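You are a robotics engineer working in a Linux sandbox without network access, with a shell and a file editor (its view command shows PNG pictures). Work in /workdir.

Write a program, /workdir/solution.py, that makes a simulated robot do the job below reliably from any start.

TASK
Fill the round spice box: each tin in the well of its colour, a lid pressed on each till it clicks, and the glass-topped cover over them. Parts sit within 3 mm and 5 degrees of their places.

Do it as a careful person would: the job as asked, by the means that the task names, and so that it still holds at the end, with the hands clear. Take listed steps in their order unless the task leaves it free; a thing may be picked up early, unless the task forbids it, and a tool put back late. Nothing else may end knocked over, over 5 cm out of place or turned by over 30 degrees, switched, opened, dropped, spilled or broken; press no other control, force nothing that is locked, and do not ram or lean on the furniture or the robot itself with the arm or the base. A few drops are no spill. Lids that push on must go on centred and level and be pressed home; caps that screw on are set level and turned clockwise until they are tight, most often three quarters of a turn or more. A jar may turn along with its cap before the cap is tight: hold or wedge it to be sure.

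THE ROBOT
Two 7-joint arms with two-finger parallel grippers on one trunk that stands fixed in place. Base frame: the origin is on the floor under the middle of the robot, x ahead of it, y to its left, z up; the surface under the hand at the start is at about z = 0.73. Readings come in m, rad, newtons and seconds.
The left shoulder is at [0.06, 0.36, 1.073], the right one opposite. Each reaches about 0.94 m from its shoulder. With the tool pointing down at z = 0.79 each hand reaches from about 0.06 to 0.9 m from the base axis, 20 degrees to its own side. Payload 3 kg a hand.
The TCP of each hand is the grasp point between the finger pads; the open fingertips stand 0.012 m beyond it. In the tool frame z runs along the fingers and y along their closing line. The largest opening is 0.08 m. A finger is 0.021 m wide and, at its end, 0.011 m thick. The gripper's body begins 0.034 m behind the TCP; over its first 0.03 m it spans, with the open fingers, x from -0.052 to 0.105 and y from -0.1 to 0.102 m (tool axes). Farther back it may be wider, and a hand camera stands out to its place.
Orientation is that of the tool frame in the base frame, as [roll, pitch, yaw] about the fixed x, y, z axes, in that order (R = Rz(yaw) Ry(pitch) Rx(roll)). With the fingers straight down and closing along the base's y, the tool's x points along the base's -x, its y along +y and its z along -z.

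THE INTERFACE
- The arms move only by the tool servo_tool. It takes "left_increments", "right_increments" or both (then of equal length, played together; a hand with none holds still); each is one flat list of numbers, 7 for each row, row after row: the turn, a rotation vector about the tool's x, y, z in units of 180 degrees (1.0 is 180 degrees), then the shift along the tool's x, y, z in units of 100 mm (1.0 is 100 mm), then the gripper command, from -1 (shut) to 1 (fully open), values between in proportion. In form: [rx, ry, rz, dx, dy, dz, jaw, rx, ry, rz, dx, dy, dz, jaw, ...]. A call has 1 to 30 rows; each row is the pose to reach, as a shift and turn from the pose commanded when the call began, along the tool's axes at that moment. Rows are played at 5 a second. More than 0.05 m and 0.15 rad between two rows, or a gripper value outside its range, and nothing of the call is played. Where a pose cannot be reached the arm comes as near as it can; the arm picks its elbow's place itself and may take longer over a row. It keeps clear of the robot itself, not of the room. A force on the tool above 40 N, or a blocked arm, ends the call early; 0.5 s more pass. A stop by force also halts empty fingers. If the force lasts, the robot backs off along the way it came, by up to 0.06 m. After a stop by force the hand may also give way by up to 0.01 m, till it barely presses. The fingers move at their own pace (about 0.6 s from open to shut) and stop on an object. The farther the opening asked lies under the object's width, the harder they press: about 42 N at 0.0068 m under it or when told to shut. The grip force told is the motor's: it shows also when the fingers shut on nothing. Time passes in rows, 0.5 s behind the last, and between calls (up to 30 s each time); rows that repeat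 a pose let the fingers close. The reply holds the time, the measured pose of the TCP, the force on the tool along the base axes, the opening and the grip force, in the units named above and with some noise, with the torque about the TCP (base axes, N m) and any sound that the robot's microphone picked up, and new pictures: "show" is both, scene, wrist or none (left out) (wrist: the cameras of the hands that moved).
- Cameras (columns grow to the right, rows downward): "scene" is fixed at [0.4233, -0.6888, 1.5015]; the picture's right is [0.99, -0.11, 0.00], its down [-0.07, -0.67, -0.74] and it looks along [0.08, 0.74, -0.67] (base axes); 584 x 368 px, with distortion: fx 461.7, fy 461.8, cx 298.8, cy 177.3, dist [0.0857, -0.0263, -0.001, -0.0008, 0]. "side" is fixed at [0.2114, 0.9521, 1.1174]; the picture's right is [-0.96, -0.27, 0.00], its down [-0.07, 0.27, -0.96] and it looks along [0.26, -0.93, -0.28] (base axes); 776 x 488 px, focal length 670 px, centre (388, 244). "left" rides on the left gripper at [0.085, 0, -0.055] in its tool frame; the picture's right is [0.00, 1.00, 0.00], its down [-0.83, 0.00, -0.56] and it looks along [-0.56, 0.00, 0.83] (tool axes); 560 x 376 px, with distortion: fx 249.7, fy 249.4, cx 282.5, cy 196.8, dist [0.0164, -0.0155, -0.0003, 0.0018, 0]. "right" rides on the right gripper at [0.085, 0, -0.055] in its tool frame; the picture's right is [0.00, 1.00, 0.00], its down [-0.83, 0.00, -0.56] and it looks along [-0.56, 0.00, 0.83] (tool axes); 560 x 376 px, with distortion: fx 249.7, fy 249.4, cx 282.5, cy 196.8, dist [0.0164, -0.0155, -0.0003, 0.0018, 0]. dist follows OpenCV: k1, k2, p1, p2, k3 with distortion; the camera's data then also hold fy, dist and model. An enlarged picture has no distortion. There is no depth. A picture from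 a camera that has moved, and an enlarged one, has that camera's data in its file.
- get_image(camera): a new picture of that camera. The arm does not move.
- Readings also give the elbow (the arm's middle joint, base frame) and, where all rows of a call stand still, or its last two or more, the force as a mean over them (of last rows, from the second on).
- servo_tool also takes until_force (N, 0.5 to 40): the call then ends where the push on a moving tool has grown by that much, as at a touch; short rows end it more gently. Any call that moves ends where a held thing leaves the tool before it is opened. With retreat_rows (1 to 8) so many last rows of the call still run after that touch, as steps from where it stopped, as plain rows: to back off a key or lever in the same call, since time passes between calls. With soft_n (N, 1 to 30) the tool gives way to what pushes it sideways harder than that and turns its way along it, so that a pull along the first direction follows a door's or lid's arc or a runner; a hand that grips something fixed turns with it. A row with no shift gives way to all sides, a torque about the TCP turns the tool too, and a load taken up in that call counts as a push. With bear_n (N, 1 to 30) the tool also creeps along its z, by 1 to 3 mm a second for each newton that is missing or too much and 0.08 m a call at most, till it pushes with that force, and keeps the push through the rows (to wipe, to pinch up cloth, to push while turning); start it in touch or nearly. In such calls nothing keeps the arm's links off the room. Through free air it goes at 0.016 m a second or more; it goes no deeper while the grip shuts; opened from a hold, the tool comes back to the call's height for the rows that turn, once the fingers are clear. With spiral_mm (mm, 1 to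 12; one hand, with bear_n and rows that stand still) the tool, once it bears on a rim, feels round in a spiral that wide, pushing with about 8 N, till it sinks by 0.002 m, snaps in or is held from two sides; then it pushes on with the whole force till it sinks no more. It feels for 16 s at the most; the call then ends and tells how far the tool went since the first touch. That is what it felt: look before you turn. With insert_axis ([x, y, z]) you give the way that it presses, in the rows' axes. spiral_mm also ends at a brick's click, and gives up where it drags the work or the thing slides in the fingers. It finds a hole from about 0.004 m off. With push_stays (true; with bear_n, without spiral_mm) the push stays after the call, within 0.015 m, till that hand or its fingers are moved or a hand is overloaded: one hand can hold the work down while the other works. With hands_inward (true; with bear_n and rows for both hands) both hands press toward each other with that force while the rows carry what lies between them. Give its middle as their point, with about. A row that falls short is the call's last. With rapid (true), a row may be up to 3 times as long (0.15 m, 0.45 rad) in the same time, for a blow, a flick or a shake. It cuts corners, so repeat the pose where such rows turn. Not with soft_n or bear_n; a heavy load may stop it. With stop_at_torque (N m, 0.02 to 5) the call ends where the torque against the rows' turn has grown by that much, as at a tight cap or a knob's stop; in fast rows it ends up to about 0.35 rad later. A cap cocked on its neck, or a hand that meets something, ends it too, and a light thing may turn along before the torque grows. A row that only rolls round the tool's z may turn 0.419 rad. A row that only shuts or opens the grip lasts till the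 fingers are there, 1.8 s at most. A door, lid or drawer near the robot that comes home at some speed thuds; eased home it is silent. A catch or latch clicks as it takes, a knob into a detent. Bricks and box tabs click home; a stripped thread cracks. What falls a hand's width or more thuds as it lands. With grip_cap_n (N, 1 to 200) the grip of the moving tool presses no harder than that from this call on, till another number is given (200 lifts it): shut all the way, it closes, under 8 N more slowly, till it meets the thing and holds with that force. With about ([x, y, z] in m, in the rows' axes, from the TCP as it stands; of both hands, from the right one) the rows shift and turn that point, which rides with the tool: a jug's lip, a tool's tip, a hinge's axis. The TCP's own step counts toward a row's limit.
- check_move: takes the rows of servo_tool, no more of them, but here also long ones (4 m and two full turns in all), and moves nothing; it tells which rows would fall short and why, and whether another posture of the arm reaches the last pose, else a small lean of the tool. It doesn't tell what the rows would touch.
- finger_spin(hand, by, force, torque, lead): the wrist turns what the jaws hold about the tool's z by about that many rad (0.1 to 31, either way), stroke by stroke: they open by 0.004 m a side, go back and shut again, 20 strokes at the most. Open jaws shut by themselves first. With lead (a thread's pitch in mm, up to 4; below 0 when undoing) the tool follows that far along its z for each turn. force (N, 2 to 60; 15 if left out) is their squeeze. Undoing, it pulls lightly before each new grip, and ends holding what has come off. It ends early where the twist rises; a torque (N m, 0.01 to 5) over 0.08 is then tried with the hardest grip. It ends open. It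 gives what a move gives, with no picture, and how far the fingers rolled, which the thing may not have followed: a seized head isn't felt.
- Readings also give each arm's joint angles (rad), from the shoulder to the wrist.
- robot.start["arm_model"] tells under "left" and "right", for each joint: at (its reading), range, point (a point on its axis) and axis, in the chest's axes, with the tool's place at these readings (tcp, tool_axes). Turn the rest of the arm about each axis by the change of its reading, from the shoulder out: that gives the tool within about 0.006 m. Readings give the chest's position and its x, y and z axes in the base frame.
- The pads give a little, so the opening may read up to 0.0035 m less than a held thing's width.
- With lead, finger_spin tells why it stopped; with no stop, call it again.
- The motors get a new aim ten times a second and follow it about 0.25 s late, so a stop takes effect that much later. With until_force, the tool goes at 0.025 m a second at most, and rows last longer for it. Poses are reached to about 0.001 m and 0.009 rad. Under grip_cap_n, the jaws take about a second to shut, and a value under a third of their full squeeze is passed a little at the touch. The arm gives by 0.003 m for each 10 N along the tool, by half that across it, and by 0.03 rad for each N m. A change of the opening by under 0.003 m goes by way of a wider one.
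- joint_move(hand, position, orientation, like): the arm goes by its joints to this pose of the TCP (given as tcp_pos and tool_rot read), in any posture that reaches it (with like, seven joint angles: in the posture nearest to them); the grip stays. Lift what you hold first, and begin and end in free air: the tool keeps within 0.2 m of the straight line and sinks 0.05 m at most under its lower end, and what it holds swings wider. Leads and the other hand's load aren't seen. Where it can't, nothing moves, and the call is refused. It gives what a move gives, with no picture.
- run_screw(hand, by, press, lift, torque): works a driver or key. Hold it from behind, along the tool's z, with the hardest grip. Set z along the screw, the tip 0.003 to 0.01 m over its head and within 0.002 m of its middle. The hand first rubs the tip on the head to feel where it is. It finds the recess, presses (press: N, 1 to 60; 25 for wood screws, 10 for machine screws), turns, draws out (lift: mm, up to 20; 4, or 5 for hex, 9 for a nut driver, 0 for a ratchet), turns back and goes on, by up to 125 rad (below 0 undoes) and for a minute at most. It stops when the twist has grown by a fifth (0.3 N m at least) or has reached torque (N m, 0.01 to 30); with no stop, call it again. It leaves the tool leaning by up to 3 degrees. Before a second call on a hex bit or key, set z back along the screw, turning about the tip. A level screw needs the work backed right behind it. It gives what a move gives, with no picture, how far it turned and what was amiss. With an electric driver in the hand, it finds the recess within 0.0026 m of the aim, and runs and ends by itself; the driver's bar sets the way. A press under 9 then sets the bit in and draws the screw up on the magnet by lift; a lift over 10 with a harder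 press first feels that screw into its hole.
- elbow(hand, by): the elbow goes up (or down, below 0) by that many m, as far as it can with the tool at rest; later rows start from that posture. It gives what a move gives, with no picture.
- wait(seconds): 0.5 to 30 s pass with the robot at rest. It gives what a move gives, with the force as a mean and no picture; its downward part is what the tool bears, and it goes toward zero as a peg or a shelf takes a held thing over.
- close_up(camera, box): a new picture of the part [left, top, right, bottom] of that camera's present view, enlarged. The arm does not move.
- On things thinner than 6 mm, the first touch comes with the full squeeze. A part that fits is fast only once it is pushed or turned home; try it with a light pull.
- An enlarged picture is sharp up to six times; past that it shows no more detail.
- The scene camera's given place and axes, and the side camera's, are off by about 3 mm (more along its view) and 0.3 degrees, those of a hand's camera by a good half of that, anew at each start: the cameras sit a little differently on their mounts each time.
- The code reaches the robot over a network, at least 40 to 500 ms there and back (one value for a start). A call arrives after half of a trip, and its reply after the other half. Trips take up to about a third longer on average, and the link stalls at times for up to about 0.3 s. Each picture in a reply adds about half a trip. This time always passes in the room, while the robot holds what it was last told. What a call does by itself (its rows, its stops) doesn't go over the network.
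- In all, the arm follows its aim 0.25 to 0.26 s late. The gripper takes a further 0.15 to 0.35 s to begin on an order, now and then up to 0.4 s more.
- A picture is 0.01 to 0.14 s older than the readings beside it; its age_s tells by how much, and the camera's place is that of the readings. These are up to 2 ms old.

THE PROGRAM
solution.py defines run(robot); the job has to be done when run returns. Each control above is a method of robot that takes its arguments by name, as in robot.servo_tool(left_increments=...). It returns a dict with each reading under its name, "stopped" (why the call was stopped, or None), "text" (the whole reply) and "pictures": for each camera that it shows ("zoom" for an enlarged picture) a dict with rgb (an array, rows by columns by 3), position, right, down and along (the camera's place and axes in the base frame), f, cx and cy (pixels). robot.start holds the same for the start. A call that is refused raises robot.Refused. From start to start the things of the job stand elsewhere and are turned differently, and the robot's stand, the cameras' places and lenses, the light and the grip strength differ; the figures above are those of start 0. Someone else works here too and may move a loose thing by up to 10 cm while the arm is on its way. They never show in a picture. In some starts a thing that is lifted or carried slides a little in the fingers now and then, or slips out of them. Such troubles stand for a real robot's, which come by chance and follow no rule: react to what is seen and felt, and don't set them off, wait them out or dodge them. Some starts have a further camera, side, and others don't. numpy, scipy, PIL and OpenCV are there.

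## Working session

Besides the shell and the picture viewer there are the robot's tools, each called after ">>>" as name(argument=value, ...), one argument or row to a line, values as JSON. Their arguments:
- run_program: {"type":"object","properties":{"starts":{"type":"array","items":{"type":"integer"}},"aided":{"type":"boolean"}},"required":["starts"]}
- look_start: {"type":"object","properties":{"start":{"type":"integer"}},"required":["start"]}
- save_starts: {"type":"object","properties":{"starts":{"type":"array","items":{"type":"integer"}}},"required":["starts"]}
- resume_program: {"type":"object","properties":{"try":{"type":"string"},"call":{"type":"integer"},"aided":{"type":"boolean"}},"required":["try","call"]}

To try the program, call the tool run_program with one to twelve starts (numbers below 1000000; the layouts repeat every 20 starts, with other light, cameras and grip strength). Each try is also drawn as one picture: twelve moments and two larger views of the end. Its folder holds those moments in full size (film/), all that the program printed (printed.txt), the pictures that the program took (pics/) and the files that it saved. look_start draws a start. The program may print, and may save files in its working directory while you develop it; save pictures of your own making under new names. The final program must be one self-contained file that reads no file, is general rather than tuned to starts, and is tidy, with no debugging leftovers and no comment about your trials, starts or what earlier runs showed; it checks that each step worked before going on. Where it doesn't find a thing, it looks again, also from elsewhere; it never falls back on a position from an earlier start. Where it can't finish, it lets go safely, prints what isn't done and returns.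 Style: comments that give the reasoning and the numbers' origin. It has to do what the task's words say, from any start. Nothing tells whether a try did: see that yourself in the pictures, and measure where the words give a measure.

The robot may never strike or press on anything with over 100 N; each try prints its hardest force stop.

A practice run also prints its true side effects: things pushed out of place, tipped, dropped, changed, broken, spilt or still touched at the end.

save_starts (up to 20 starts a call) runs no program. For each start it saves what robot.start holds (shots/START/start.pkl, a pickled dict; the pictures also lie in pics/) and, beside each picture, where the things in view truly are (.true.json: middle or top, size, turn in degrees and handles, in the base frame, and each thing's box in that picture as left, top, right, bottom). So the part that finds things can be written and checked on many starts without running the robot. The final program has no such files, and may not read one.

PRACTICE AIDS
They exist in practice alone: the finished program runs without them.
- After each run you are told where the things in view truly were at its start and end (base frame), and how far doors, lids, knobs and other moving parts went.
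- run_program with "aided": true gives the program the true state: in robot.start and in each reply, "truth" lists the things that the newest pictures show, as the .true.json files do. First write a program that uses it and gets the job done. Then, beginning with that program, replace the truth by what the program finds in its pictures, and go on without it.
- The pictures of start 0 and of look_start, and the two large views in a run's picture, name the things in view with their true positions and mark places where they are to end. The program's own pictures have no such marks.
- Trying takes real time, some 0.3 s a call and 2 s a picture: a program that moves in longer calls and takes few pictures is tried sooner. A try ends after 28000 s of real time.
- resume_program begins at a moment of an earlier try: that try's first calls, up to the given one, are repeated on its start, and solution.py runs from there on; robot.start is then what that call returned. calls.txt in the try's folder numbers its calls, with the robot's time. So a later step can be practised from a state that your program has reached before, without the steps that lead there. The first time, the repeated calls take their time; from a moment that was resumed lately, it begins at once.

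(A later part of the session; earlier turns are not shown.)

View /workdir/dev/m0.png

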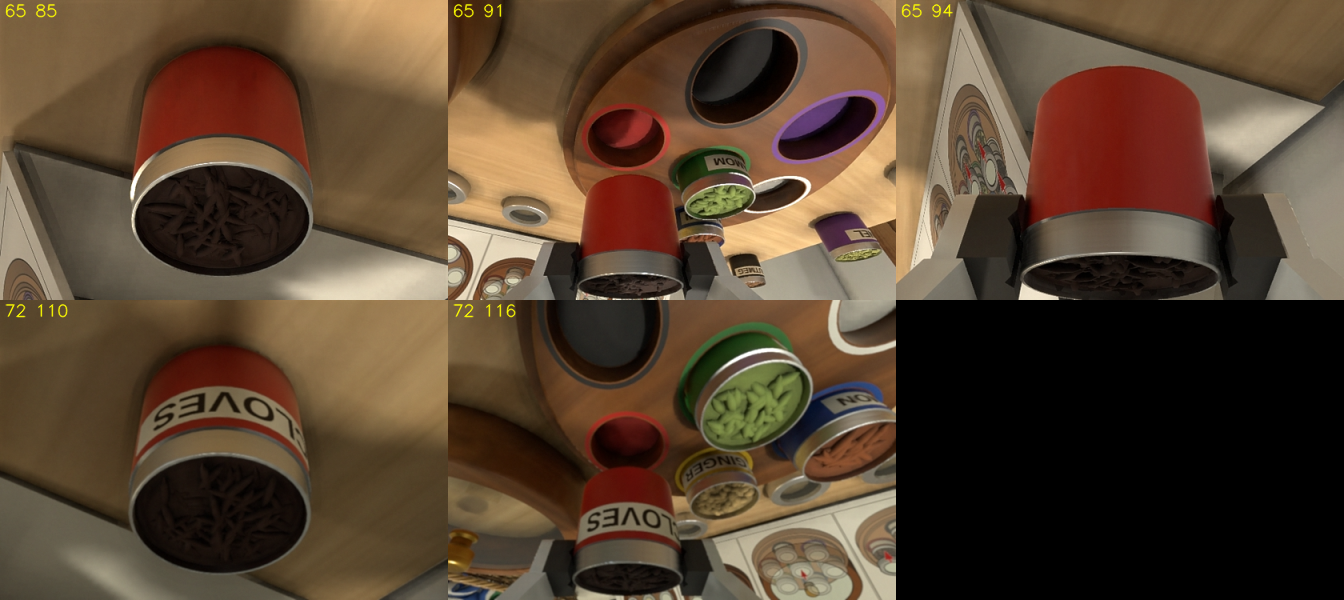

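```bash
cd /workdir/dev && cat build.sh && wc -l p*.py && cat p0_head.py
```

```text
#!/bin/sh
# dev build: parts + dev hooks
cd /workdir/dev; cat p0_head.py p1_vision.py p2_motion.py p3_job.py p9_dev.py > ../solution.py; python3 -m py_compile ../solution.py && wc -l ../solution.py
  113 p0_head.py
  426 p1_vision.py
  222 p2_motion.py
  544 p3_job.py
   36 p9_dev.py
 1341 total
"""Fill the round spice box: tins into their wells, a lid on each, the cover on top.

The hand cameras do all the seeing. A survey from above maps the parts and the
instruction card; the painted rings of the block then serve to calibrate both
cameras. Each part is measured again just before it is gripped, and once more in
the fingers, together with its place, just before it is set down. Whenever a look
or a touch disagrees with the map, the table is surveyed anew.

Lengths are in metres, angles in radians, and "height" is above the table top.
"""
import contextlib
import copy
import itertools
from dataclasses import dataclass

import cv2
import numpy as np
from scipy import ndimage
from scipy.optimize import least_squares, linear_sum_assignment
from scipy.spatial.transform import Rotation

# Sizes of the parts, measured in calibrated hand-camera pictures and by touch.
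TABLE_Z = 0.73            # as given; the calibration refines it
BLOCK_R, BLOCK_H = 0.106, 0.030
STEP_H = 0.022            # the shoulder of the block on which the cover rests
WELL_PITCH, WELL_FLOOR = 0.0683, 0.012
RING_R = 0.0275           # outer edge of the painted ring round a well
TIN_R, TIN_H = 0.023, 0.044
RIM_R = 0.0216            # middle of the tin's 1 mm wide steel rim
LID_R, LID_H = 0.0255, 0.012
WINDOW_R, LID_TOP_R = 0.017, 0.0248     # edges of the lid's flat steel ring
TIN_SEATED_H = WELL_FLOOR + TIN_H
LID_SEATED_H = 0.060
COVER_R, COVER_H, GLASS_R = 0.106, 0.046, 0.0887
KNOB_R, KNOB_H = 0.014, 0.076
CARD_WIDTH, CARD_H, CARD_LEAN = 0.42, 0.265, np.radians(30)

# Each kind of part: its radius and height, its foot's height when it is home and
# where it first meets its seat, and the width by which the fingers take it.
RADIUS = {"tin": TIN_R, "lid": LID_R, "cover": COVER_R}
HEIGHT = {"tin": TIN_H, "lid": LID_H, "cover": COVER_H}
HOME = {"tin": WELL_FLOOR, "lid": LID_SEATED_H - LID_H, "cover": STEP_H}
MOUTH = {"tin": BLOCK_H, "lid": TIN_SEATED_H, "cover": BLOCK_H}
WIDTH = {"tin": 2 * TIN_R, "lid": 2 * LID_R, "cover": 2 * KNOB_R}

# The colours in the order of the card, as the hand cameras show them on the painted
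# rings and on the tins' walls, which the table lights from below.
COLOURS = {"green": ((62, 98, 51), (36, 43, 17)),
           "blue": ((61, 75, 113), (32, 32, 38)),
           "yellow": ((121, 96, 27), (74, 56, 10)),
           "red": ((94, 32, 24), (59, 21, 10)),
           "black": ((35, 30, 26), (28, 21, 11)),
           "purple": ((99, 67, 108), (44, 27, 33)),
           "white": ((186, 179, 160), (75, 66, 48))}

UP = np.array([0.0, 0.0, 1.0])
# The hand camera in the tool frame: its place, and its right, down, along axes.
CAMERA_AT = np.array([0.085, 0.0, -0.055])
CAMERA_AXES = np.array([[0, 1, 0], [-0.8277, 0, -0.5612], [-0.5612, 0, 0.8277]]).T


def unit_circle(n):
    angle = np.arange(n) * 2 * np.pi / n
    return np.column_stack([np.cos(angle), np.sin(angle), np.zeros(n)])


def about_z(angle):
    cos, sin = np.cos(angle), np.sin(angle)
    return np.array([[cos, -sin, 0], [sin, cos, 0], [0, 0, 1]])


def attitude(yaw, lean):
    """The tool's axes. Poses are (x, y, z, yaw, lean) throughout.

    lean tips the hand toward its camera, about the closing line. That line stays
    level, so a part gripped with some lean is level again at that lean and any yaw.
    """
    cos, sin = np.cos(lean), np.sin(lean)
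    return about_z(yaw) @ np.array([[-cos, 0, sin], [0, 1, 0], [-sin, 0, -cos]])


def at_height(point, z):
    return np.array([point[0], point[1], z])


def apart(a, b):
    """Distance as seen from above."""
    return float(np.hypot(a[0] - b[0], a[1] - b[1]))


def corners(low, high):
    return np.array(list(itertools.product(*zip(low, high))))


def sheet(low, high, spacing):
    """A grid of points between two corners."""
    axes = [np.linspace(a, b, int(np.ceil((b - a) / spacing)) + 1) for a, b in zip(low, high)]
    return np.stack(np.meshgrid(*axes), axis=-1).reshape(-1, 3)


def finger_boxes(opening):
    """Both fingers in the tool frame: a slim tip, and a thicker part above it."""
    y = opening / 2
    return [((-0.0105, side * y, z0), (0.0105, side * (y + thick), z1))
            for side in (-1, 1)
            for z0, z1, thick in ((-0.009, 0.012, 0.012), (-0.036, -0.009, 0.026))]


def cylinder(foot, radius, height, axes=np.eye(3)):
    """Points on a cylinder's wall, about 6 mm apart round it and 12 mm along it."""
    circle = radius * unit_circle(int(radius * 1000) + 1)
    levels = np.linspace(0, height, int(height / 0.012) + 2)
    return np.vstack([circle + level * UP for level in levels]) @ axes.T + foot
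```

```bash
cd /workdir/dev && cat p1_vision.py
```

```text
# ------------------------------------------------------------------ pictures

class View:
    """A hand-camera picture with its geometry.

    mount is the correction to the camera's given pose: a shift and a rotation
    vector in the camera's own axes.
    """

    def __init__(self, picture, mount, opening):
        self.rgb = picture["rgb"].astype(np.float32)
        self.focal = np.array([picture["f"], picture.get("fy", picture["f"])])
        self.centre = np.array([picture["cx"], picture["cy"]]) - 0.5
        self.dist = picture.get("dist", np.zeros(5))
        self.given_at = np.array(picture["position"])
        self.given_axes = Rotation.from_matrix(np.column_stack(
            [picture["right"], picture["down"], picture["along"]])).as_matrix()
        self.set_mount(mount)
        self.clear = np.zeros(self.rgb.shape[:2], np.uint8)
        self.clear[3:-3, 3:-3] = 1
        self.tool_axes = self.given_axes @ CAMERA_AXES.T
        self.tool_at = self.given_at - self.tool_axes @ CAMERA_AT
        # The fingers are masked out, with 1.5 mm to spare for the mount's error.
        for low, high in finger_boxes(opening):
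            box = corners(np.minimum(low, high) - 0.0015, np.maximum(low, high) + 0.0015)
            self.hide(self.tool_at + box @ self.tool_axes.T)

    def set_mount(self, mount):
        self.at = self.given_at + self.given_axes @ mount[:3]
        self.axes = self.given_axes @ Rotation.from_rotvec(mount[3:]).as_matrix()

    def within(self, origin, axes):
        """The same view, in a frame with this origin and these axes."""
        other = copy.copy(self)
        other.at, other.axes = (self.at - origin) @ axes, axes.T @ self.axes
        return other

    def without(self, bodies):
        """The same view with these convex bodies masked."""
        other = copy.copy(self)
        other.clear = self.clear.copy()
        for body in bodies:
            other.hide(body)
        return other

    def project(self, points):
        q = (points - self.at) @ self.axes
        depth = np.maximum(q[..., 2], 1e-3)
        x, y = q[..., 0] / depth, q[..., 1] / depth
        k1, k2, p1, p2, k3 = self.dist
        r2 = np.minimum(x * x + y * y, 3.0)     # the lens model only holds in view
        gain = 1 + r2 * (k1 + r2 * (k2 + r2 * k3))
        bent = np.stack([x * gain + 2 * p1 * x * y + p2 * (r2 + 2 * x * x),
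                         y * gain + p1 * (r2 + 2 * y * y) + 2 * p2 * x * y], axis=-1)
        return bent * self.focal + self.centre

    def hide(self, points):
        """Mask what lies behind the convex body with these corners."""
        points = points[(points - self.at) @ self.axes[:, 2] > 0.005]
        if len(points) > 2:
            pixels = np.clip(self.project(points), -2e4, 2e4).astype(np.int32)
            cv2.fillConvexPoly(self.clear, cv2.convexHull(pixels), 0)

    @staticmethod
    def lookup(image, pixels, mode=cv2.INTER_LINEAR):
        grid = pixels.astype(np.float32).reshape(-1, pixels.shape[-2], 2)
        values = cv2.remap(image, grid, None, mode)
        return values.reshape(pixels.shape[:-1] + image.shape[2:])

    def colours(self, points):
        return self.lookup(self.rgb, self.project(points))

    def sees(self, points):
        return self.lookup(self.clear, self.project(points), cv2.INTER_NEAREST) > 0


class Plan:
    """A grid on the table, onto which pictures are laid flat at a chosen height.

    A level rim of known size is a circle of known size there, in every view.
    """

    def __init__(self, low, high, cell):
        self.cell = cell
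        self.xy = np.stack(np.meshgrid(np.arange(low[0], high[0], cell),
                                       np.arange(low[1], high[1], cell), indexing="ij"), axis=-1)

    def flatten(self, view, z):
        """The picture's log colours on the grid, and where they are valid."""
        pixels = view.project(np.dstack([self.xy, np.full(self.xy.shape[:2], z)]))
        valid = cv2.erode(view.lookup(view.clear, pixels, cv2.INTER_NEAREST), np.ones((5, 5)))
        # Logarithms make an edge in shadow count as much as one in the light.
        return np.log(view.lookup(view.rgb, pixels) + 12), valid.astype(np.float32)

    def round_sum(self, radius, layers, order):
        """For every cell, the mean over the circle round it of a field's radial part.

        order 0 is a plain value, 1 a vector and 2 a direction in doubled angles.
        """
        n = int(radius / self.cell) + 2
        i, j = np.mgrid[-n:n + 1, -n:n + 1]
        ring = np.maximum(0, 1 - abs(np.hypot(i, j) - radius / self.cell))
        angle = order * np.arctan2(j, i)
        return sum(cv2.filter2D(layer, -1, np.float32(ring * wave / ring.sum()),
                                borderType=cv2.BORDER_CONSTANT)
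                   for layer, wave in zip(layers, (np.cos(angle), np.sin(angle))))

    def rim_score(self, view, z, rims):
        """How well the rims fit round each cell (1 at best), and the share in view."""
        image, valid = self.flatten(view, z)
        image = cv2.GaussianBlur(image, (0, 0), 0.7)
        di, dj = np.gradient(image, axis=(0, 1))
        score = share = 0
        for radius, kind in rims:
            # Each field is scaled to length one where it is well above the grain
            # (2 to 3 % a cell), so that one bright glint can't pass for a rim.
            if kind == "edge":
                a, b = (di * di - dj * dj).sum(2), 2 * (di * dj).sum(2)
                length, order = (di * di + dj * dj).sum(2) + 0.05 ** 2, 2
            elif kind == "line":
                dii, dij = np.gradient(di[..., 2])
                djj = np.gradient(dj[..., 2], axis=1)
                a, b = (djj - dii) * (dii + djj < 0), -2 * dij * (dii + djj < 0)
                length, order = np.sqrt(a * a + b * b + 0.02 ** 2), 2
            else:
                a, b = di @ STEPS[kind], dj @ STEPS[kind]
                length, order = np.sqrt(a * a + b * b + 0.03 ** 2), 1
            score += self.round_sum(radius, [a * valid / length, b * valid / length], order)
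            share += self.round_sum(radius, [valid], 0)
        return score / len(rims), share / len(rims)

    def joint_score(self, views, z, rims):
        """The mean score over the views; only a rim at this height fits in all of them."""
        score = share = 0
        for view in views:
            s, n = self.rim_score(view, z, rims)
            score, share = score + s, share + n
        return score / np.maximum(share, min(1.5, 0.8 * len(views)))

    def peaks(self, score, least):
        top = (score == ndimage.maximum_filter(score, int(0.03 / self.cell))) & (score > least)
        order = np.argsort(-score[top])
        return list(zip(score[top][order], self.xy[top][order]))

    def value(self, score, points):
        index = np.moveaxis((points[..., :2] - self.xy[0, 0]) / self.cell, -1, 0)
        return ndimage.map_coordinates(score, index, order=1)


# How each part's top shows. Steel is the only bright thing in the blue channel:
# going outward, blue makes a thin "line", or it "rise"s or "fall"s. At "wood" the
# picture turns redder, and an "edge" is a step in any colour.
STEPS = {"rise": np.float32([0, 0, 1]), "fall": np.float32([0, 0, -1]), "wood": np.float32([2, -2, 0])}
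RIMS = {"tin": [(RIM_R, "line")],
        "lid": [(WINDOW_R, "rise"), (LID_TOP_R, "fall")],
        "well": [(RING_R, "edge")],
        "cover": [(GLASS_R, "wood")]}
# For exact work only a sharp rim will do; a rounded one shifts with the line of sight.
SHARP_RIM = {"tin": (RIM_R, "line"), "lid": (WINDOW_R, "edge"),
             "well": (RING_R, "edge"), "cover": (GLASS_R, "wood")}


# ------------------------------------------------------------ exact measuring

def robust_fit(residuals, guess, spread, noise):
    """Least squares that shrugs off outliers; spread is how well each guess is known."""
    def cost(x):
        r = residuals(guess + x * spread) / noise
        return np.concatenate([np.sign(r) * np.sqrt(np.log1p(r * r)), x])
    return guess + least_squares(cost, np.zeros(len(guess)), max_nfev=40).x * spread


def rim_response(view, points, outward, kind, offsets, blur):
    """The strength of a rim of this kind at these offsets outward from the points."""
    image = np.log(view.colours(points[:, None] + outward[:, None] * offsets[:, None]) + 12)
    step = offsets[1] - offsets[0]
    sigma, order = blur / step, 2 if kind == "line" else 1
    slope = ndimage.gaussian_filter1d(image - image[:, :1], sigma, axis=1, order=order,
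                                      mode="nearest") * sigma ** order
    if kind == "edge":
        return np.linalg.norm(slope, axis=2)
    return -slope[..., 2] if kind == "line" else slope @ STEPS[kind]


def fit_rims(view, model, guess, spread, bands=(0.0014, 0.0008, 0.0006), noise=0.00015):
    """Fit circles to the picture's edges. model(x) gives (centre, axes, radius, kind) for each.

    Returns x, the share of the rims in view that fits, and the rims' share in view.
    """
    circle, offsets = unit_circle(72), np.arange(-30, 31) * 1e-4
    x, spread = np.array(guess, float), np.array(spread, float)

    def rim_points(x):
        return np.vstack([centre + radius * circle @ axes.T for centre, axes, radius, _ in model(x)])

    for band in bands:
        planes, found, seen = [], [], []
        for centre, axes, radius, kind in model(x):
            outward = circle @ axes.T
            points = centre + radius * outward
            response = rim_response(view, points, outward, kind, offsets, 0.0004)
            best = np.argmax(response * (abs(offsets) <= band), axis=1).clip(1, len(offsets) - 2)
            before, peak, after = (response[np.arange(len(best)), best + k] for k in (-1, 0, 1))
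            # A parabola through the peak places the edge between two samples.
            between = 0.5 * (before - after) / np.minimum(before - 2 * peak + after, -1e-9)
            edge = points + outward * (offsets[best] + between.clip(-1, 1) * 1e-4)[:, None]
            # The true rim touches the plane through the camera and the edge's tangent.
            normal = np.cross(edge - view.at, np.cross(axes[:, 2], outward))
            planes.append(normal / np.linalg.norm(normal, axis=1, keepdims=True))
            seen.append(view.sees(points))
            found.append(seen[-1] & (peak > 0.012) & (peak >= before) & (peak >= after))
        planes, found, seen = np.vstack(planes), np.concatenate(found), np.concatenate(seen)
        if found.sum() < 12:
            return x, 0.0, seen.mean()

        def misses(x):
            return ((rim_points(x) - view.at) * planes).sum(1)[found]
        x = robust_fit(misses, x, spread, noise)
    return x, (abs(misses(x)) < 1.7 * noise).sum() / seen.sum(), seen.mean()


def level_rims(kind, centre):
    return [(centre, np.eye(3), *SHARP_RIM[kind])]


def measure(view, kind, near, reach):
    """The middle of a level top of this kind within reach of near, or None."""
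    border = reach + RIMS[kind][-1][0] + 0.005
    plan = Plan(near[:2] - border, near[:2] + border, 0.001)
    score = plan.joint_score([view], near[2], RIMS[kind])
    score[np.linalg.norm(plan.xy - near[:2], axis=2) > reach] = 0
    for _, xy in plan.peaks(score, 0.3)[:1]:
        xy, fits, seen = fit_rims(view, lambda x: level_rims(kind, at_height(x, near[2])),
                                  xy, [0.002, 0.002])
        if fits > 0.5 and seen > 0.4:
            return at_height(xy, near[2])
    return None


def measure_held(view, kind, top, lean):
    """How a part sits in the fingers: its top and its levelling lean, or None.

    The view is in the tool frame. A part that has slid can only have gone along
    the pads and turned about the closing line, so these are searched.
    """
    def rims(x):
        return [(x[:3], attitude(0, x[3]).T, *SHARP_RIM[kind])]

    def fit(guess):
        return fit_rims(view, rims, guess, [0.001, 0.001, 0.001, 0.02])[:2]

    x, fits = fit([*top, lean])
    if fits < 0.75:
        border, guesses = RIMS[kind][-1][0] + 0.004, []
        plan = Plan((-border - 0.012, -border), (border + 0.012, border), border / 25)
        for tip, sink in itertools.product(np.arange(-0.4, 0.41, 0.08), np.arange(-0.006, 0.017, 0.002)):
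            axes = attitude(0, lean + tip).T
            score = plan.joint_score([view.within(top, axes)], -sink, RIMS[kind])
            score[(abs(plan.xy) > (0.012, 1.5 * plan.cell)).any(2)] = 0
            cell = np.unravel_index(score.argmax(), score.shape)
            guesses.append((score[cell], *(top + axes @ [*plan.xy[cell], -sink]), lean + tip))
        x, fits = max([(x, fits)] + [fit(guess[1:]) for guess in sorted(guesses)[-4:]], key=lambda f: f[1])
    note("load", (x[:3] - top) * 1000, np.degrees(x[3] - lean), fits)
    if fits < 0.6:
        return None
    # The distance is told by the rim's size alone, which glints and bright spices
    # falsify by up to 1.5 %. A smaller change along the line of sight isn't believed.
    sight = (top - view.at) / np.linalg.norm(top - view.at)
    along = (x[:3] - top) @ sight
    return x[:3] - (along * sight if abs(along) < 0.002 else 0), x[3]


def well_places(pose):
    """The middles of the seven wells from above, for the block's pose (x, y, yaw)."""
    ring = WELL_PITCH * unit_circle(6) @ about_z(pose[2]).T
    return np.vstack([np.zeros(2), ring[:, :2]]) + pose[:2]


def block_rims(kind, pose, z):
    return [rim for place in well_places(pose) for rim in level_rims(kind, at_height(place, z))]


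def best_pattern(plan, score, yaws):
    """The score and pose (x, y, yaw) of the best fit of the pattern of wells."""
    best = (-np.inf, None)
    for yaw in yaws:
        total = sum(cv2.warpAffine(score, np.float32([[1, 0, -dj], [0, 1, -di]]), score.shape[::-1])
                    for di, dj in well_places(np.array([0, 0, yaw])) / plan.cell) / 7
        cell = np.unravel_index(total.argmax(), total.shape)
        if total[cell] > best[0]:
            best = (total[cell], np.append(plan.xy[cell], yaw))
    return best


def measure_block(view, kind, pose, z):
    """The block's pose near this one, by its painted rings or by the lids on it, or None."""
    plan = Plan(pose[:2] - 0.12, pose[:2] + 0.12, 0.001)
    score, _ = plan.rim_score(view, z, RIMS[kind])
    _, pose = best_pattern(plan, score, pose[2] + np.radians(np.arange(-10, 10.1, 1)))
    # The tins have 0.7 mm of play, so the lids keep less closely to the pattern.
    pose, fits, seen = fit_rims(view, lambda x: block_rims(kind, x, z), pose, [0.002, 0.002, 0.02],
                                *([(0.0018, 0.0014), 0.0006] if kind == "lid" else []))
    note("block fits", fits, seen)
    return pose if fits > 0.4 and seen > 0.08 else None


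def ring_sightings(view, pose, z):
    """Where a view that isn't calibrated yet shows the painted rings: rays in its axes."""
    # A camera that sits up to 8 mm nearer or farther sees the block at another height.
    plan = Plan(pose[:2] - 0.115, pose[:2] + 0.115, 0.001)
    yaws = pose[2] + np.radians(np.arange(-2, 2.1, 0.5))
    _, pose, z = max(((*best_pattern(plan, plan.joint_score([view], h, RIMS["well"]), yaws), h)
                      for h in z + np.arange(-0.009, 0.01, 0.003)), key=lambda fit: fit[0])
    (*pose, z), _, _ = fit_rims(view, lambda x: block_rims("well", x, x[3]),
                                [*pose, z], [0.002, 0.002, 0.02, 0.003])
    sightings = []
    for k, place in enumerate(well_places(np.array(pose))):
        xy, fits, seen = fit_rims(view, lambda x: level_rims("well", at_height(x, z)),
                                  place, [0.001, 0.001], bands=(0.0008, 0.0006))
        if fits > 0.4 and seen > 0.7:
            ray = (at_height(xy, z) - view.at) @ view.axes
            sightings.append((view, k, ray / np.linalg.norm(ray)))
    return sightings


def solve_mount(sightings, pose, table_z):
    """The mount correction and table height with which all sightings of the rings agree.

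    Returns these, the block's pose, and the typical miss that is left.
    """
    def misses(x):
        wells = np.column_stack([well_places(x[6:9]), np.full(7, x[9] + BLOCK_H)])
        out = []
        for view, k, ray in sightings:
            view.set_mount(x[:6])
            out.append(np.cross((wells[k] - view.at) @ view.axes, ray))
        return np.concatenate(out)
    # A hand camera is off by about 2 mm and 0.2 degrees, says the robot's data.
    spread = np.array([0.002, 0.002, 0.004] + [0.0035] * 3 + [0.01, 0.01, 0.1, 0.002])
    x = np.concatenate([np.zeros(6), pose, [table_z]])
    for noise in (0.001, 0.0001):
        x = robust_fit(misses, x, spread, noise)
    return x[:6], x[9], x[6:9], np.median(abs(misses(x)))


def find_card(plan, views, z, nearest):
    """The score and pose (x, y, yaw) of the card's foot, which lies beyond x = nearest.

    The foot is a step from wood to white that runs for the card's width and no farther.
    """
    rise = share = 0
    for view in views:
        image, valid = plan.flatten(view, z)
        slope = np.gradient(cv2.GaussianBlur(image[..., 2], (0, 0), 1.3), axis=0)
        rise, share = rise + valid * slope / np.hypot(slope, 0.04), share + valid
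    rise = np.float32(rise / np.maximum(share, 1))
    n = int((CARD_WIDTH / 2 + 0.04) / plan.cell)
    i, j = np.mgrid[-(n // 4):n // 4 + 1, -n:n + 1] * plan.cell
    best = (-np.inf, None)
    for yaw in np.radians(np.arange(-10, 10.1, 0.5)):
        across, along = i * np.cos(yaw) + j * np.sin(yaw), j * np.cos(yaw) - i * np.sin(yaw)
        line = np.maximum(0, 1 - abs(across) / plan.cell)
        kernel = np.where(abs(along) < CARD_WIDTH / 2, line, -line)
        total = cv2.filter2D(rise, -1, np.float32(kernel / kernel.clip(0).sum()),
                             borderType=cv2.BORDER_CONSTANT)
        total[plan.xy[..., 0] < nearest] = -1
        cell = np.unravel_index(total.argmax(), total.shape)
        if total[cell] > best[0]:
            best = (total[cell], np.append(plan.xy[cell], yaw))
    return best


def table_edge(views, start, outward, beside):
    """The point, going outward from start, at which the table's wood gives way to grey.

    It is looked for on parallel lines at the distances in beside, to the left.
    """
    line = start + np.arange(0, 0.25, 0.001)[:, None] * outward
    points = line[:, None] + beside[:, None] * np.cross(UP, outward)
    warmth = np.ma.hstack([np.ma.array(np.log(view.colours(points) + 5) @ (1, 0, -1), mask=~view.sees(points))
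                           for view in views])
    warmth = np.ma.median(warmth, axis=1)
    # What no picture shows counts as lying beyond the edge.
    return line[np.argmax((warmth < (warmth[:20].mean() + warmth.min()) / 2).filled(True))]


# ------------------------------------------------------------------- colours

def shade(rgb):
    """Two colour ratios and the brightness, which counts less as shadows change it."""
    red, green, blue = np.log(np.asarray(rgb, float) + 5)
    return np.array([red - green, blue - green, 0.6 * green])


def ring_shade(views, middle):
    points = middle + (RING_R - 0.0015) * unit_circle(48)
    samples = np.vstack([view.colours(points)[view.sees(points)] for view in views])
    return shade(np.median(samples, axis=0)) if len(samples) >= 12 else None


def wall_shade(views, foot):
    """The shade of a tin's wall below its label; views count by the pixels it fills."""
    shades, weights = [], []
    for view in views:
        ray = view.at - foot
        angle = np.arctan2(ray[1], ray[0]) + np.linspace(-0.8, 0.8, 9)
        arc = foot + TIN_R * np.column_stack([np.cos(angle), np.sin(angle), 0 * angle])
        points = arc + np.linspace(0.005, 0.017, 5)[:, None, None] * UP
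        seen = view.sees(points)
        rows = np.linalg.norm(np.subtract(*view.project(points[[0, -1], 4])))
        if seen.mean() > 0.3 and rows > 2.5:
            shades.append(shade(np.median(view.colours(points)[seen], axis=0)))
            weights.append((rows * seen.mean()) ** 2)
    return np.average(shades, axis=0, weights=weights) if shades else None


def shade_costs(shades, names, surface):
    """How far each shade is from each colour. surface is 0 for rings and 1 for walls."""
    return np.array([[0 if seen is None else np.linalg.norm(seen - shade(COLOURS[name][surface]))
                      for name in names] for seen in shades]).reshape(len(shades), len(names))


def name_colours(shades, names, surface):
    """Give each shade another of these names."""
    return [names[k] for k in linear_sum_assignment(shade_costs(shades, names, surface))[1]]
```

```bash
cd /workdir/dev && cat p2_motion.py
```

```text
# ---------------------------------------------------------------------- arms

class Trouble(Exception):
    """A look or a touch disagreed with the map."""


class OutOfReach(Trouble):
    """An arm went only as near to a pose as it could."""


def raised(pose, by):
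    return pose + [0, 0, by, 0, 0]


def between(start, end, step, turn_step):
    """Evenly spaced poses after start, up to end."""
    change = end - start
    n = np.ceil(max(np.linalg.norm(change[:3]) / step, np.linalg.norm(change[3:]) / turn_step, 1))
    return [start + change * k / n for k in range(1, int(n) + 1)]


@dataclass
class Load:
    """A part in the fingers: the middle of its top in the tool frame, and the lean that levels it."""
    kind: str
    top: np.ndarray
    lean: float
    colour: str
    origin: np.ndarray      # the pose at which it was taken

    def axes(self):
        return attitude(0, self.lean).T

    def foot(self):
        return self.top - HEIGHT[self.kind] * self.axes()[:, 2]

    def pose_over(self, foot, yaw):
        """The pose that puts the part level with its foot at this point."""
        return np.array([*(foot - attitude(yaw, self.lean) @ self.foot()), yaw, self.lean])


# The hand in the tool frame, within the span that the robot's data give: a flat body,
# the camera on its bracket, and a cylinder for the body's thick middle and the wrist.
HAND_BOXES = [((-0.028, -0.103, -0.11), (0.028, 0.103, -0.034)),
              ((0.0, -0.022, -0.16), (0.107, 0.022, -0.045))]
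WRIST_R, WRIST_FROM = 0.052, -0.034


def clearance(points, pose, opening, load=None):
    """The least gap between the obstacles' points and the hand at this pose, with its load."""
    def gap(beyond):
        return (np.linalg.norm(beyond.clip(0), axis=1) + beyond.max(1).clip(None, 0)).min(initial=0.05)

    q = (points - pose[:3]) @ attitude(*pose[3:])
    q = q[(abs(q[:, :2]) < 0.15).all(1) & (q[:, 2] < 0.12)]
    gaps = [gap(np.maximum(np.minimum(a, b) - q, q - np.maximum(a, b)))
            for a, b in HAND_BOXES + finger_boxes(opening)]
    gaps.append(gap(np.column_stack([np.hypot(q[:, 0], q[:, 1]) - WRIST_R, q[:, 2] - WRIST_FROM])))
    if load:
        q, half = (q - load.top) @ load.axes(), HEIGHT[load.kind] / 2
        gaps.append(gap(np.column_stack([np.hypot(q[:, 0], q[:, 1]) - RADIUS[load.kind],
                                         abs(q[:, 2] + half) - half])))
    return min(gaps)


class Arm:
    """One arm: its readings, the pose it was last told to reach (its aim), and its camera."""

    def __init__(self, robot, name):
        self.robot, self.name = robot, name
        self.side = 1 if name == "left" else -1
        self.lens = robot.start["pictures"][name]
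        self.mount = np.zeros(6)
        self.table_z = None     # the table's level in this arm's own readings
        self.load = None
        self.clicked = False
        self.read(robot.start)
        self.jaw = 0.08
        self.aim_here()

    def read(self, reply):
        self.at = np.array(reply[self.name + "_tcp_pos"])
        self.axes = Rotation.from_euler("xyz", reply[self.name + "_tool_rot"]).as_matrix()
        self.width = reply[self.name + "_gripper_width"]
        self.force = np.array(reply[self.name + "_contact_force"])

    def aim_here(self):
        self.told_at, self.told_axes = self.at, self.axes
        self.aim = np.array([*self.at, np.arctan2(-self.axes[0, 1], self.axes[1, 1]),
                             -np.arcsin(self.axes[2, 0])])

    def aim_at(self, pose):
        self.aim, self.told_at, self.told_axes = pose, pose[:3], attitude(*pose[3:])

    def rows(self, poses):
        """The poses as rows of servo_tool: turns and shifts from the pose last told, along its axes."""
        numbers = []
        for pose in poses:
            spin = Rotation.from_matrix(self.told_axes.T @ attitude(*pose[3:])).as_rotvec()
            shift = (pose[:3] - self.told_at) @ self.told_axes
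            numbers += [*spin / np.pi, *shift * 10, self.jaw / 0.04 - 1]
        return [float(x) for x in numbers]

    def servo(self, rows, **options):
        """One call of servo_tool. Raises Trouble if the load is lost."""
        reply = self.robot.servo_tool(**{self.name + "_increments": rows}, **options)
        self.read(reply)
        self.clicked |= "snap" in reply["text"]
        if reply["stopped"] or "soft_n" in options:
            self.aim_here()
        if self.load and self.width < WIDTH[self.load.kind] - 0.008:
            kind, self.load = self.load.kind, None
            raise Trouble(f"the {kind} slipped out of the {self.name} hand")
        return reply

    def move(self, *stops):
        """Go through free air from stop to stop, and come to rest at the last."""
        poses, start = [], self.aim
        for stop in stops:
            # The arm follows a row late: a repeated row keeps it from cutting the corner.
            poses += between(start, stop, 0.03 if self.load else 0.04, 0.13) + [stop]
            start = stop
        poses.append(start)
        for k in range(0, len(poses), 30):
            reply = self.servo(self.rows(poses[k:k + 30]))
            if reply["stopped"]:
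                raise Trouble(reply["stopped"])
            if "out of reach" in reply["text"]:
                self.aim_here()
                raise OutOfReach(f"the {self.name} arm fell short")
            self.aim_at(poses[k:k + 30][-1])
        # Rows count from a pose that the robot doesn't report. Its tally here is drawn a
        # quarter of the way toward each reading at rest, so that it can't drift away.
        twist = Rotation.from_matrix(self.told_axes.T @ self.axes).as_rotvec()
        self.told_at = self.told_at + (self.at - self.told_at) / 4
        self.told_axes = self.told_axes @ Rotation.from_rotvec(twist / 4).as_matrix()

    def lower(self, z, force, aside=(0, 0)):
        """Go straight down to z, or till the push has grown by this force. True if it did."""
        start = self.aim + [*aside, 0, 0, 0]
        end = raised(start, z - start[2])
        reply = self.servo(self.rows(between(start, end, 0.005, 0.13) + [end]), until_force=force)
        if not reply["stopped"]:
            self.aim_at(end)
        elif "row's line" in reply["stopped"]:
            self.aim_at(raised(end, self.at[2] - z))
        return bool(reply["stopped"])

    def press(self, z, force, aside=(0, 0)):
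        """Like lower, but giving way sideways, so that a chamfer can lead the load in.

        A stop acts 0.25 s late; at 6 mm a second that adds only 5 N.
        """
        start = self.aim + [*aside, 0, 0, 0]
        rows = self.rows(between(start, raised(start, z - start[2]), 0.0012, 0.13)[:30])
        return bool(self.servo(rows, until_force=force, soft_n=1)["stopped"])

    def set_jaws(self, opening):
        self.jaw = opening
        self.servo([0.0] * 6 + [float(opening / 0.04 - 1)])

    def strain(self, pose):
        """0 where the arm has room to spare, 1 or more where it is stretched out or folded up.

        By the arm's model the wrist sits 0.207 behind the TCP and 0.088 aside, and the
        elbow lets it be 0.21 to 0.72 from the shoulder.
        """
        to_wrist = pose[:3] - 0.207 * attitude(*pose[3:])[:, 2] - [0.06, 0.36 * self.side, 1.073]
        span = np.hypot(np.hypot(*to_wrist[:2]) - 0.088, to_wrist[2])
        twist = abs(pose[3] - np.arctan2(to_wrist[1], to_wrist[0]))
        return max(0, (span - 0.68) / 0.035, (0.30 - span) / 0.06, (twist - 1.7) / 0.3)

    def can_reach(self, stops):
        return "every row is in reach" in self.robot.check_move(
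            **{self.name + "_increments": self.rows(stops)})["text"]

    def look(self, points=None):
        """A picture of the hand's camera, enlarged to the part that shows these points."""
        if points is None:
            picture = self.robot.get_image(camera=self.name)["pictures"][self.name]
        else:
            right, down, along = (self.axes @ CAMERA_AXES).T
            now = dict(self.lens, position=self.at + self.axes @ CAMERA_AT,
                       right=right, down=down, along=along)
            size = np.array(self.lens["rgb"].shape[1::-1])
            pixels = View(now, self.mount, self.width).project(points).clip(0, size)
            box = [int(x) for x in (*pixels.min(0), *pixels.max(0))]
            picture = self.robot.close_up(camera=self.name, box=box)["pictures"]["zoom"]
        view = View(picture, self.mount, self.width)
        self.at, self.axes = view.tool_at, view.tool_axes
        return view

    def look_at_load(self, also=np.empty((0, 3))):
        """Measure how the load sits in the fingers, in which it may have slid or tipped."""
        load = self.load
        view = self.look(np.vstack([also, cylinder(self.load_foot(), RADIUS[load.kind] + 0.008,
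                                                   HEIGHT[load.kind])]))
        seen = measure_held(view.within(self.at, self.axes), load.kind, load.top, load.lean)
        if seen:
            load.top, load.lean = seen
        return view

    def load_foot(self):
        return self.at + self.axes @ self.load.foot()

    def load_bodies(self):
        """What the load hides from the camera; through the cover's glass it sees the block."""
        load = self.load
        if not load:
            return []
        axes = self.axes @ load.axes()
        if load.kind != "cover":
            return [cylinder(self.load_foot(), RADIUS[load.kind] + 0.001, HEIGHT[load.kind], axes)]
        top = self.at + self.axes @ load.top
        wall = [cylinder(self.load_foot(), r, COVER_H, axes).reshape(-1, int(r * 1000) + 1, 3)
                for r in (COVER_R + 0.001, GLASS_R - 0.001)]
        wall = [w[:, np.linspace(0, w.shape[1] - 1, 25).astype(int)] for w in wall]
        wall[1] = wall[1][-1:]
        return [cylinder(top, KNOB_R + 0.002, KNOB_H - COVER_H, axes)] + [
            np.vstack([w[:, k:k + 2].reshape(-1, 3) for w in wall]) for k in range(24)]
```

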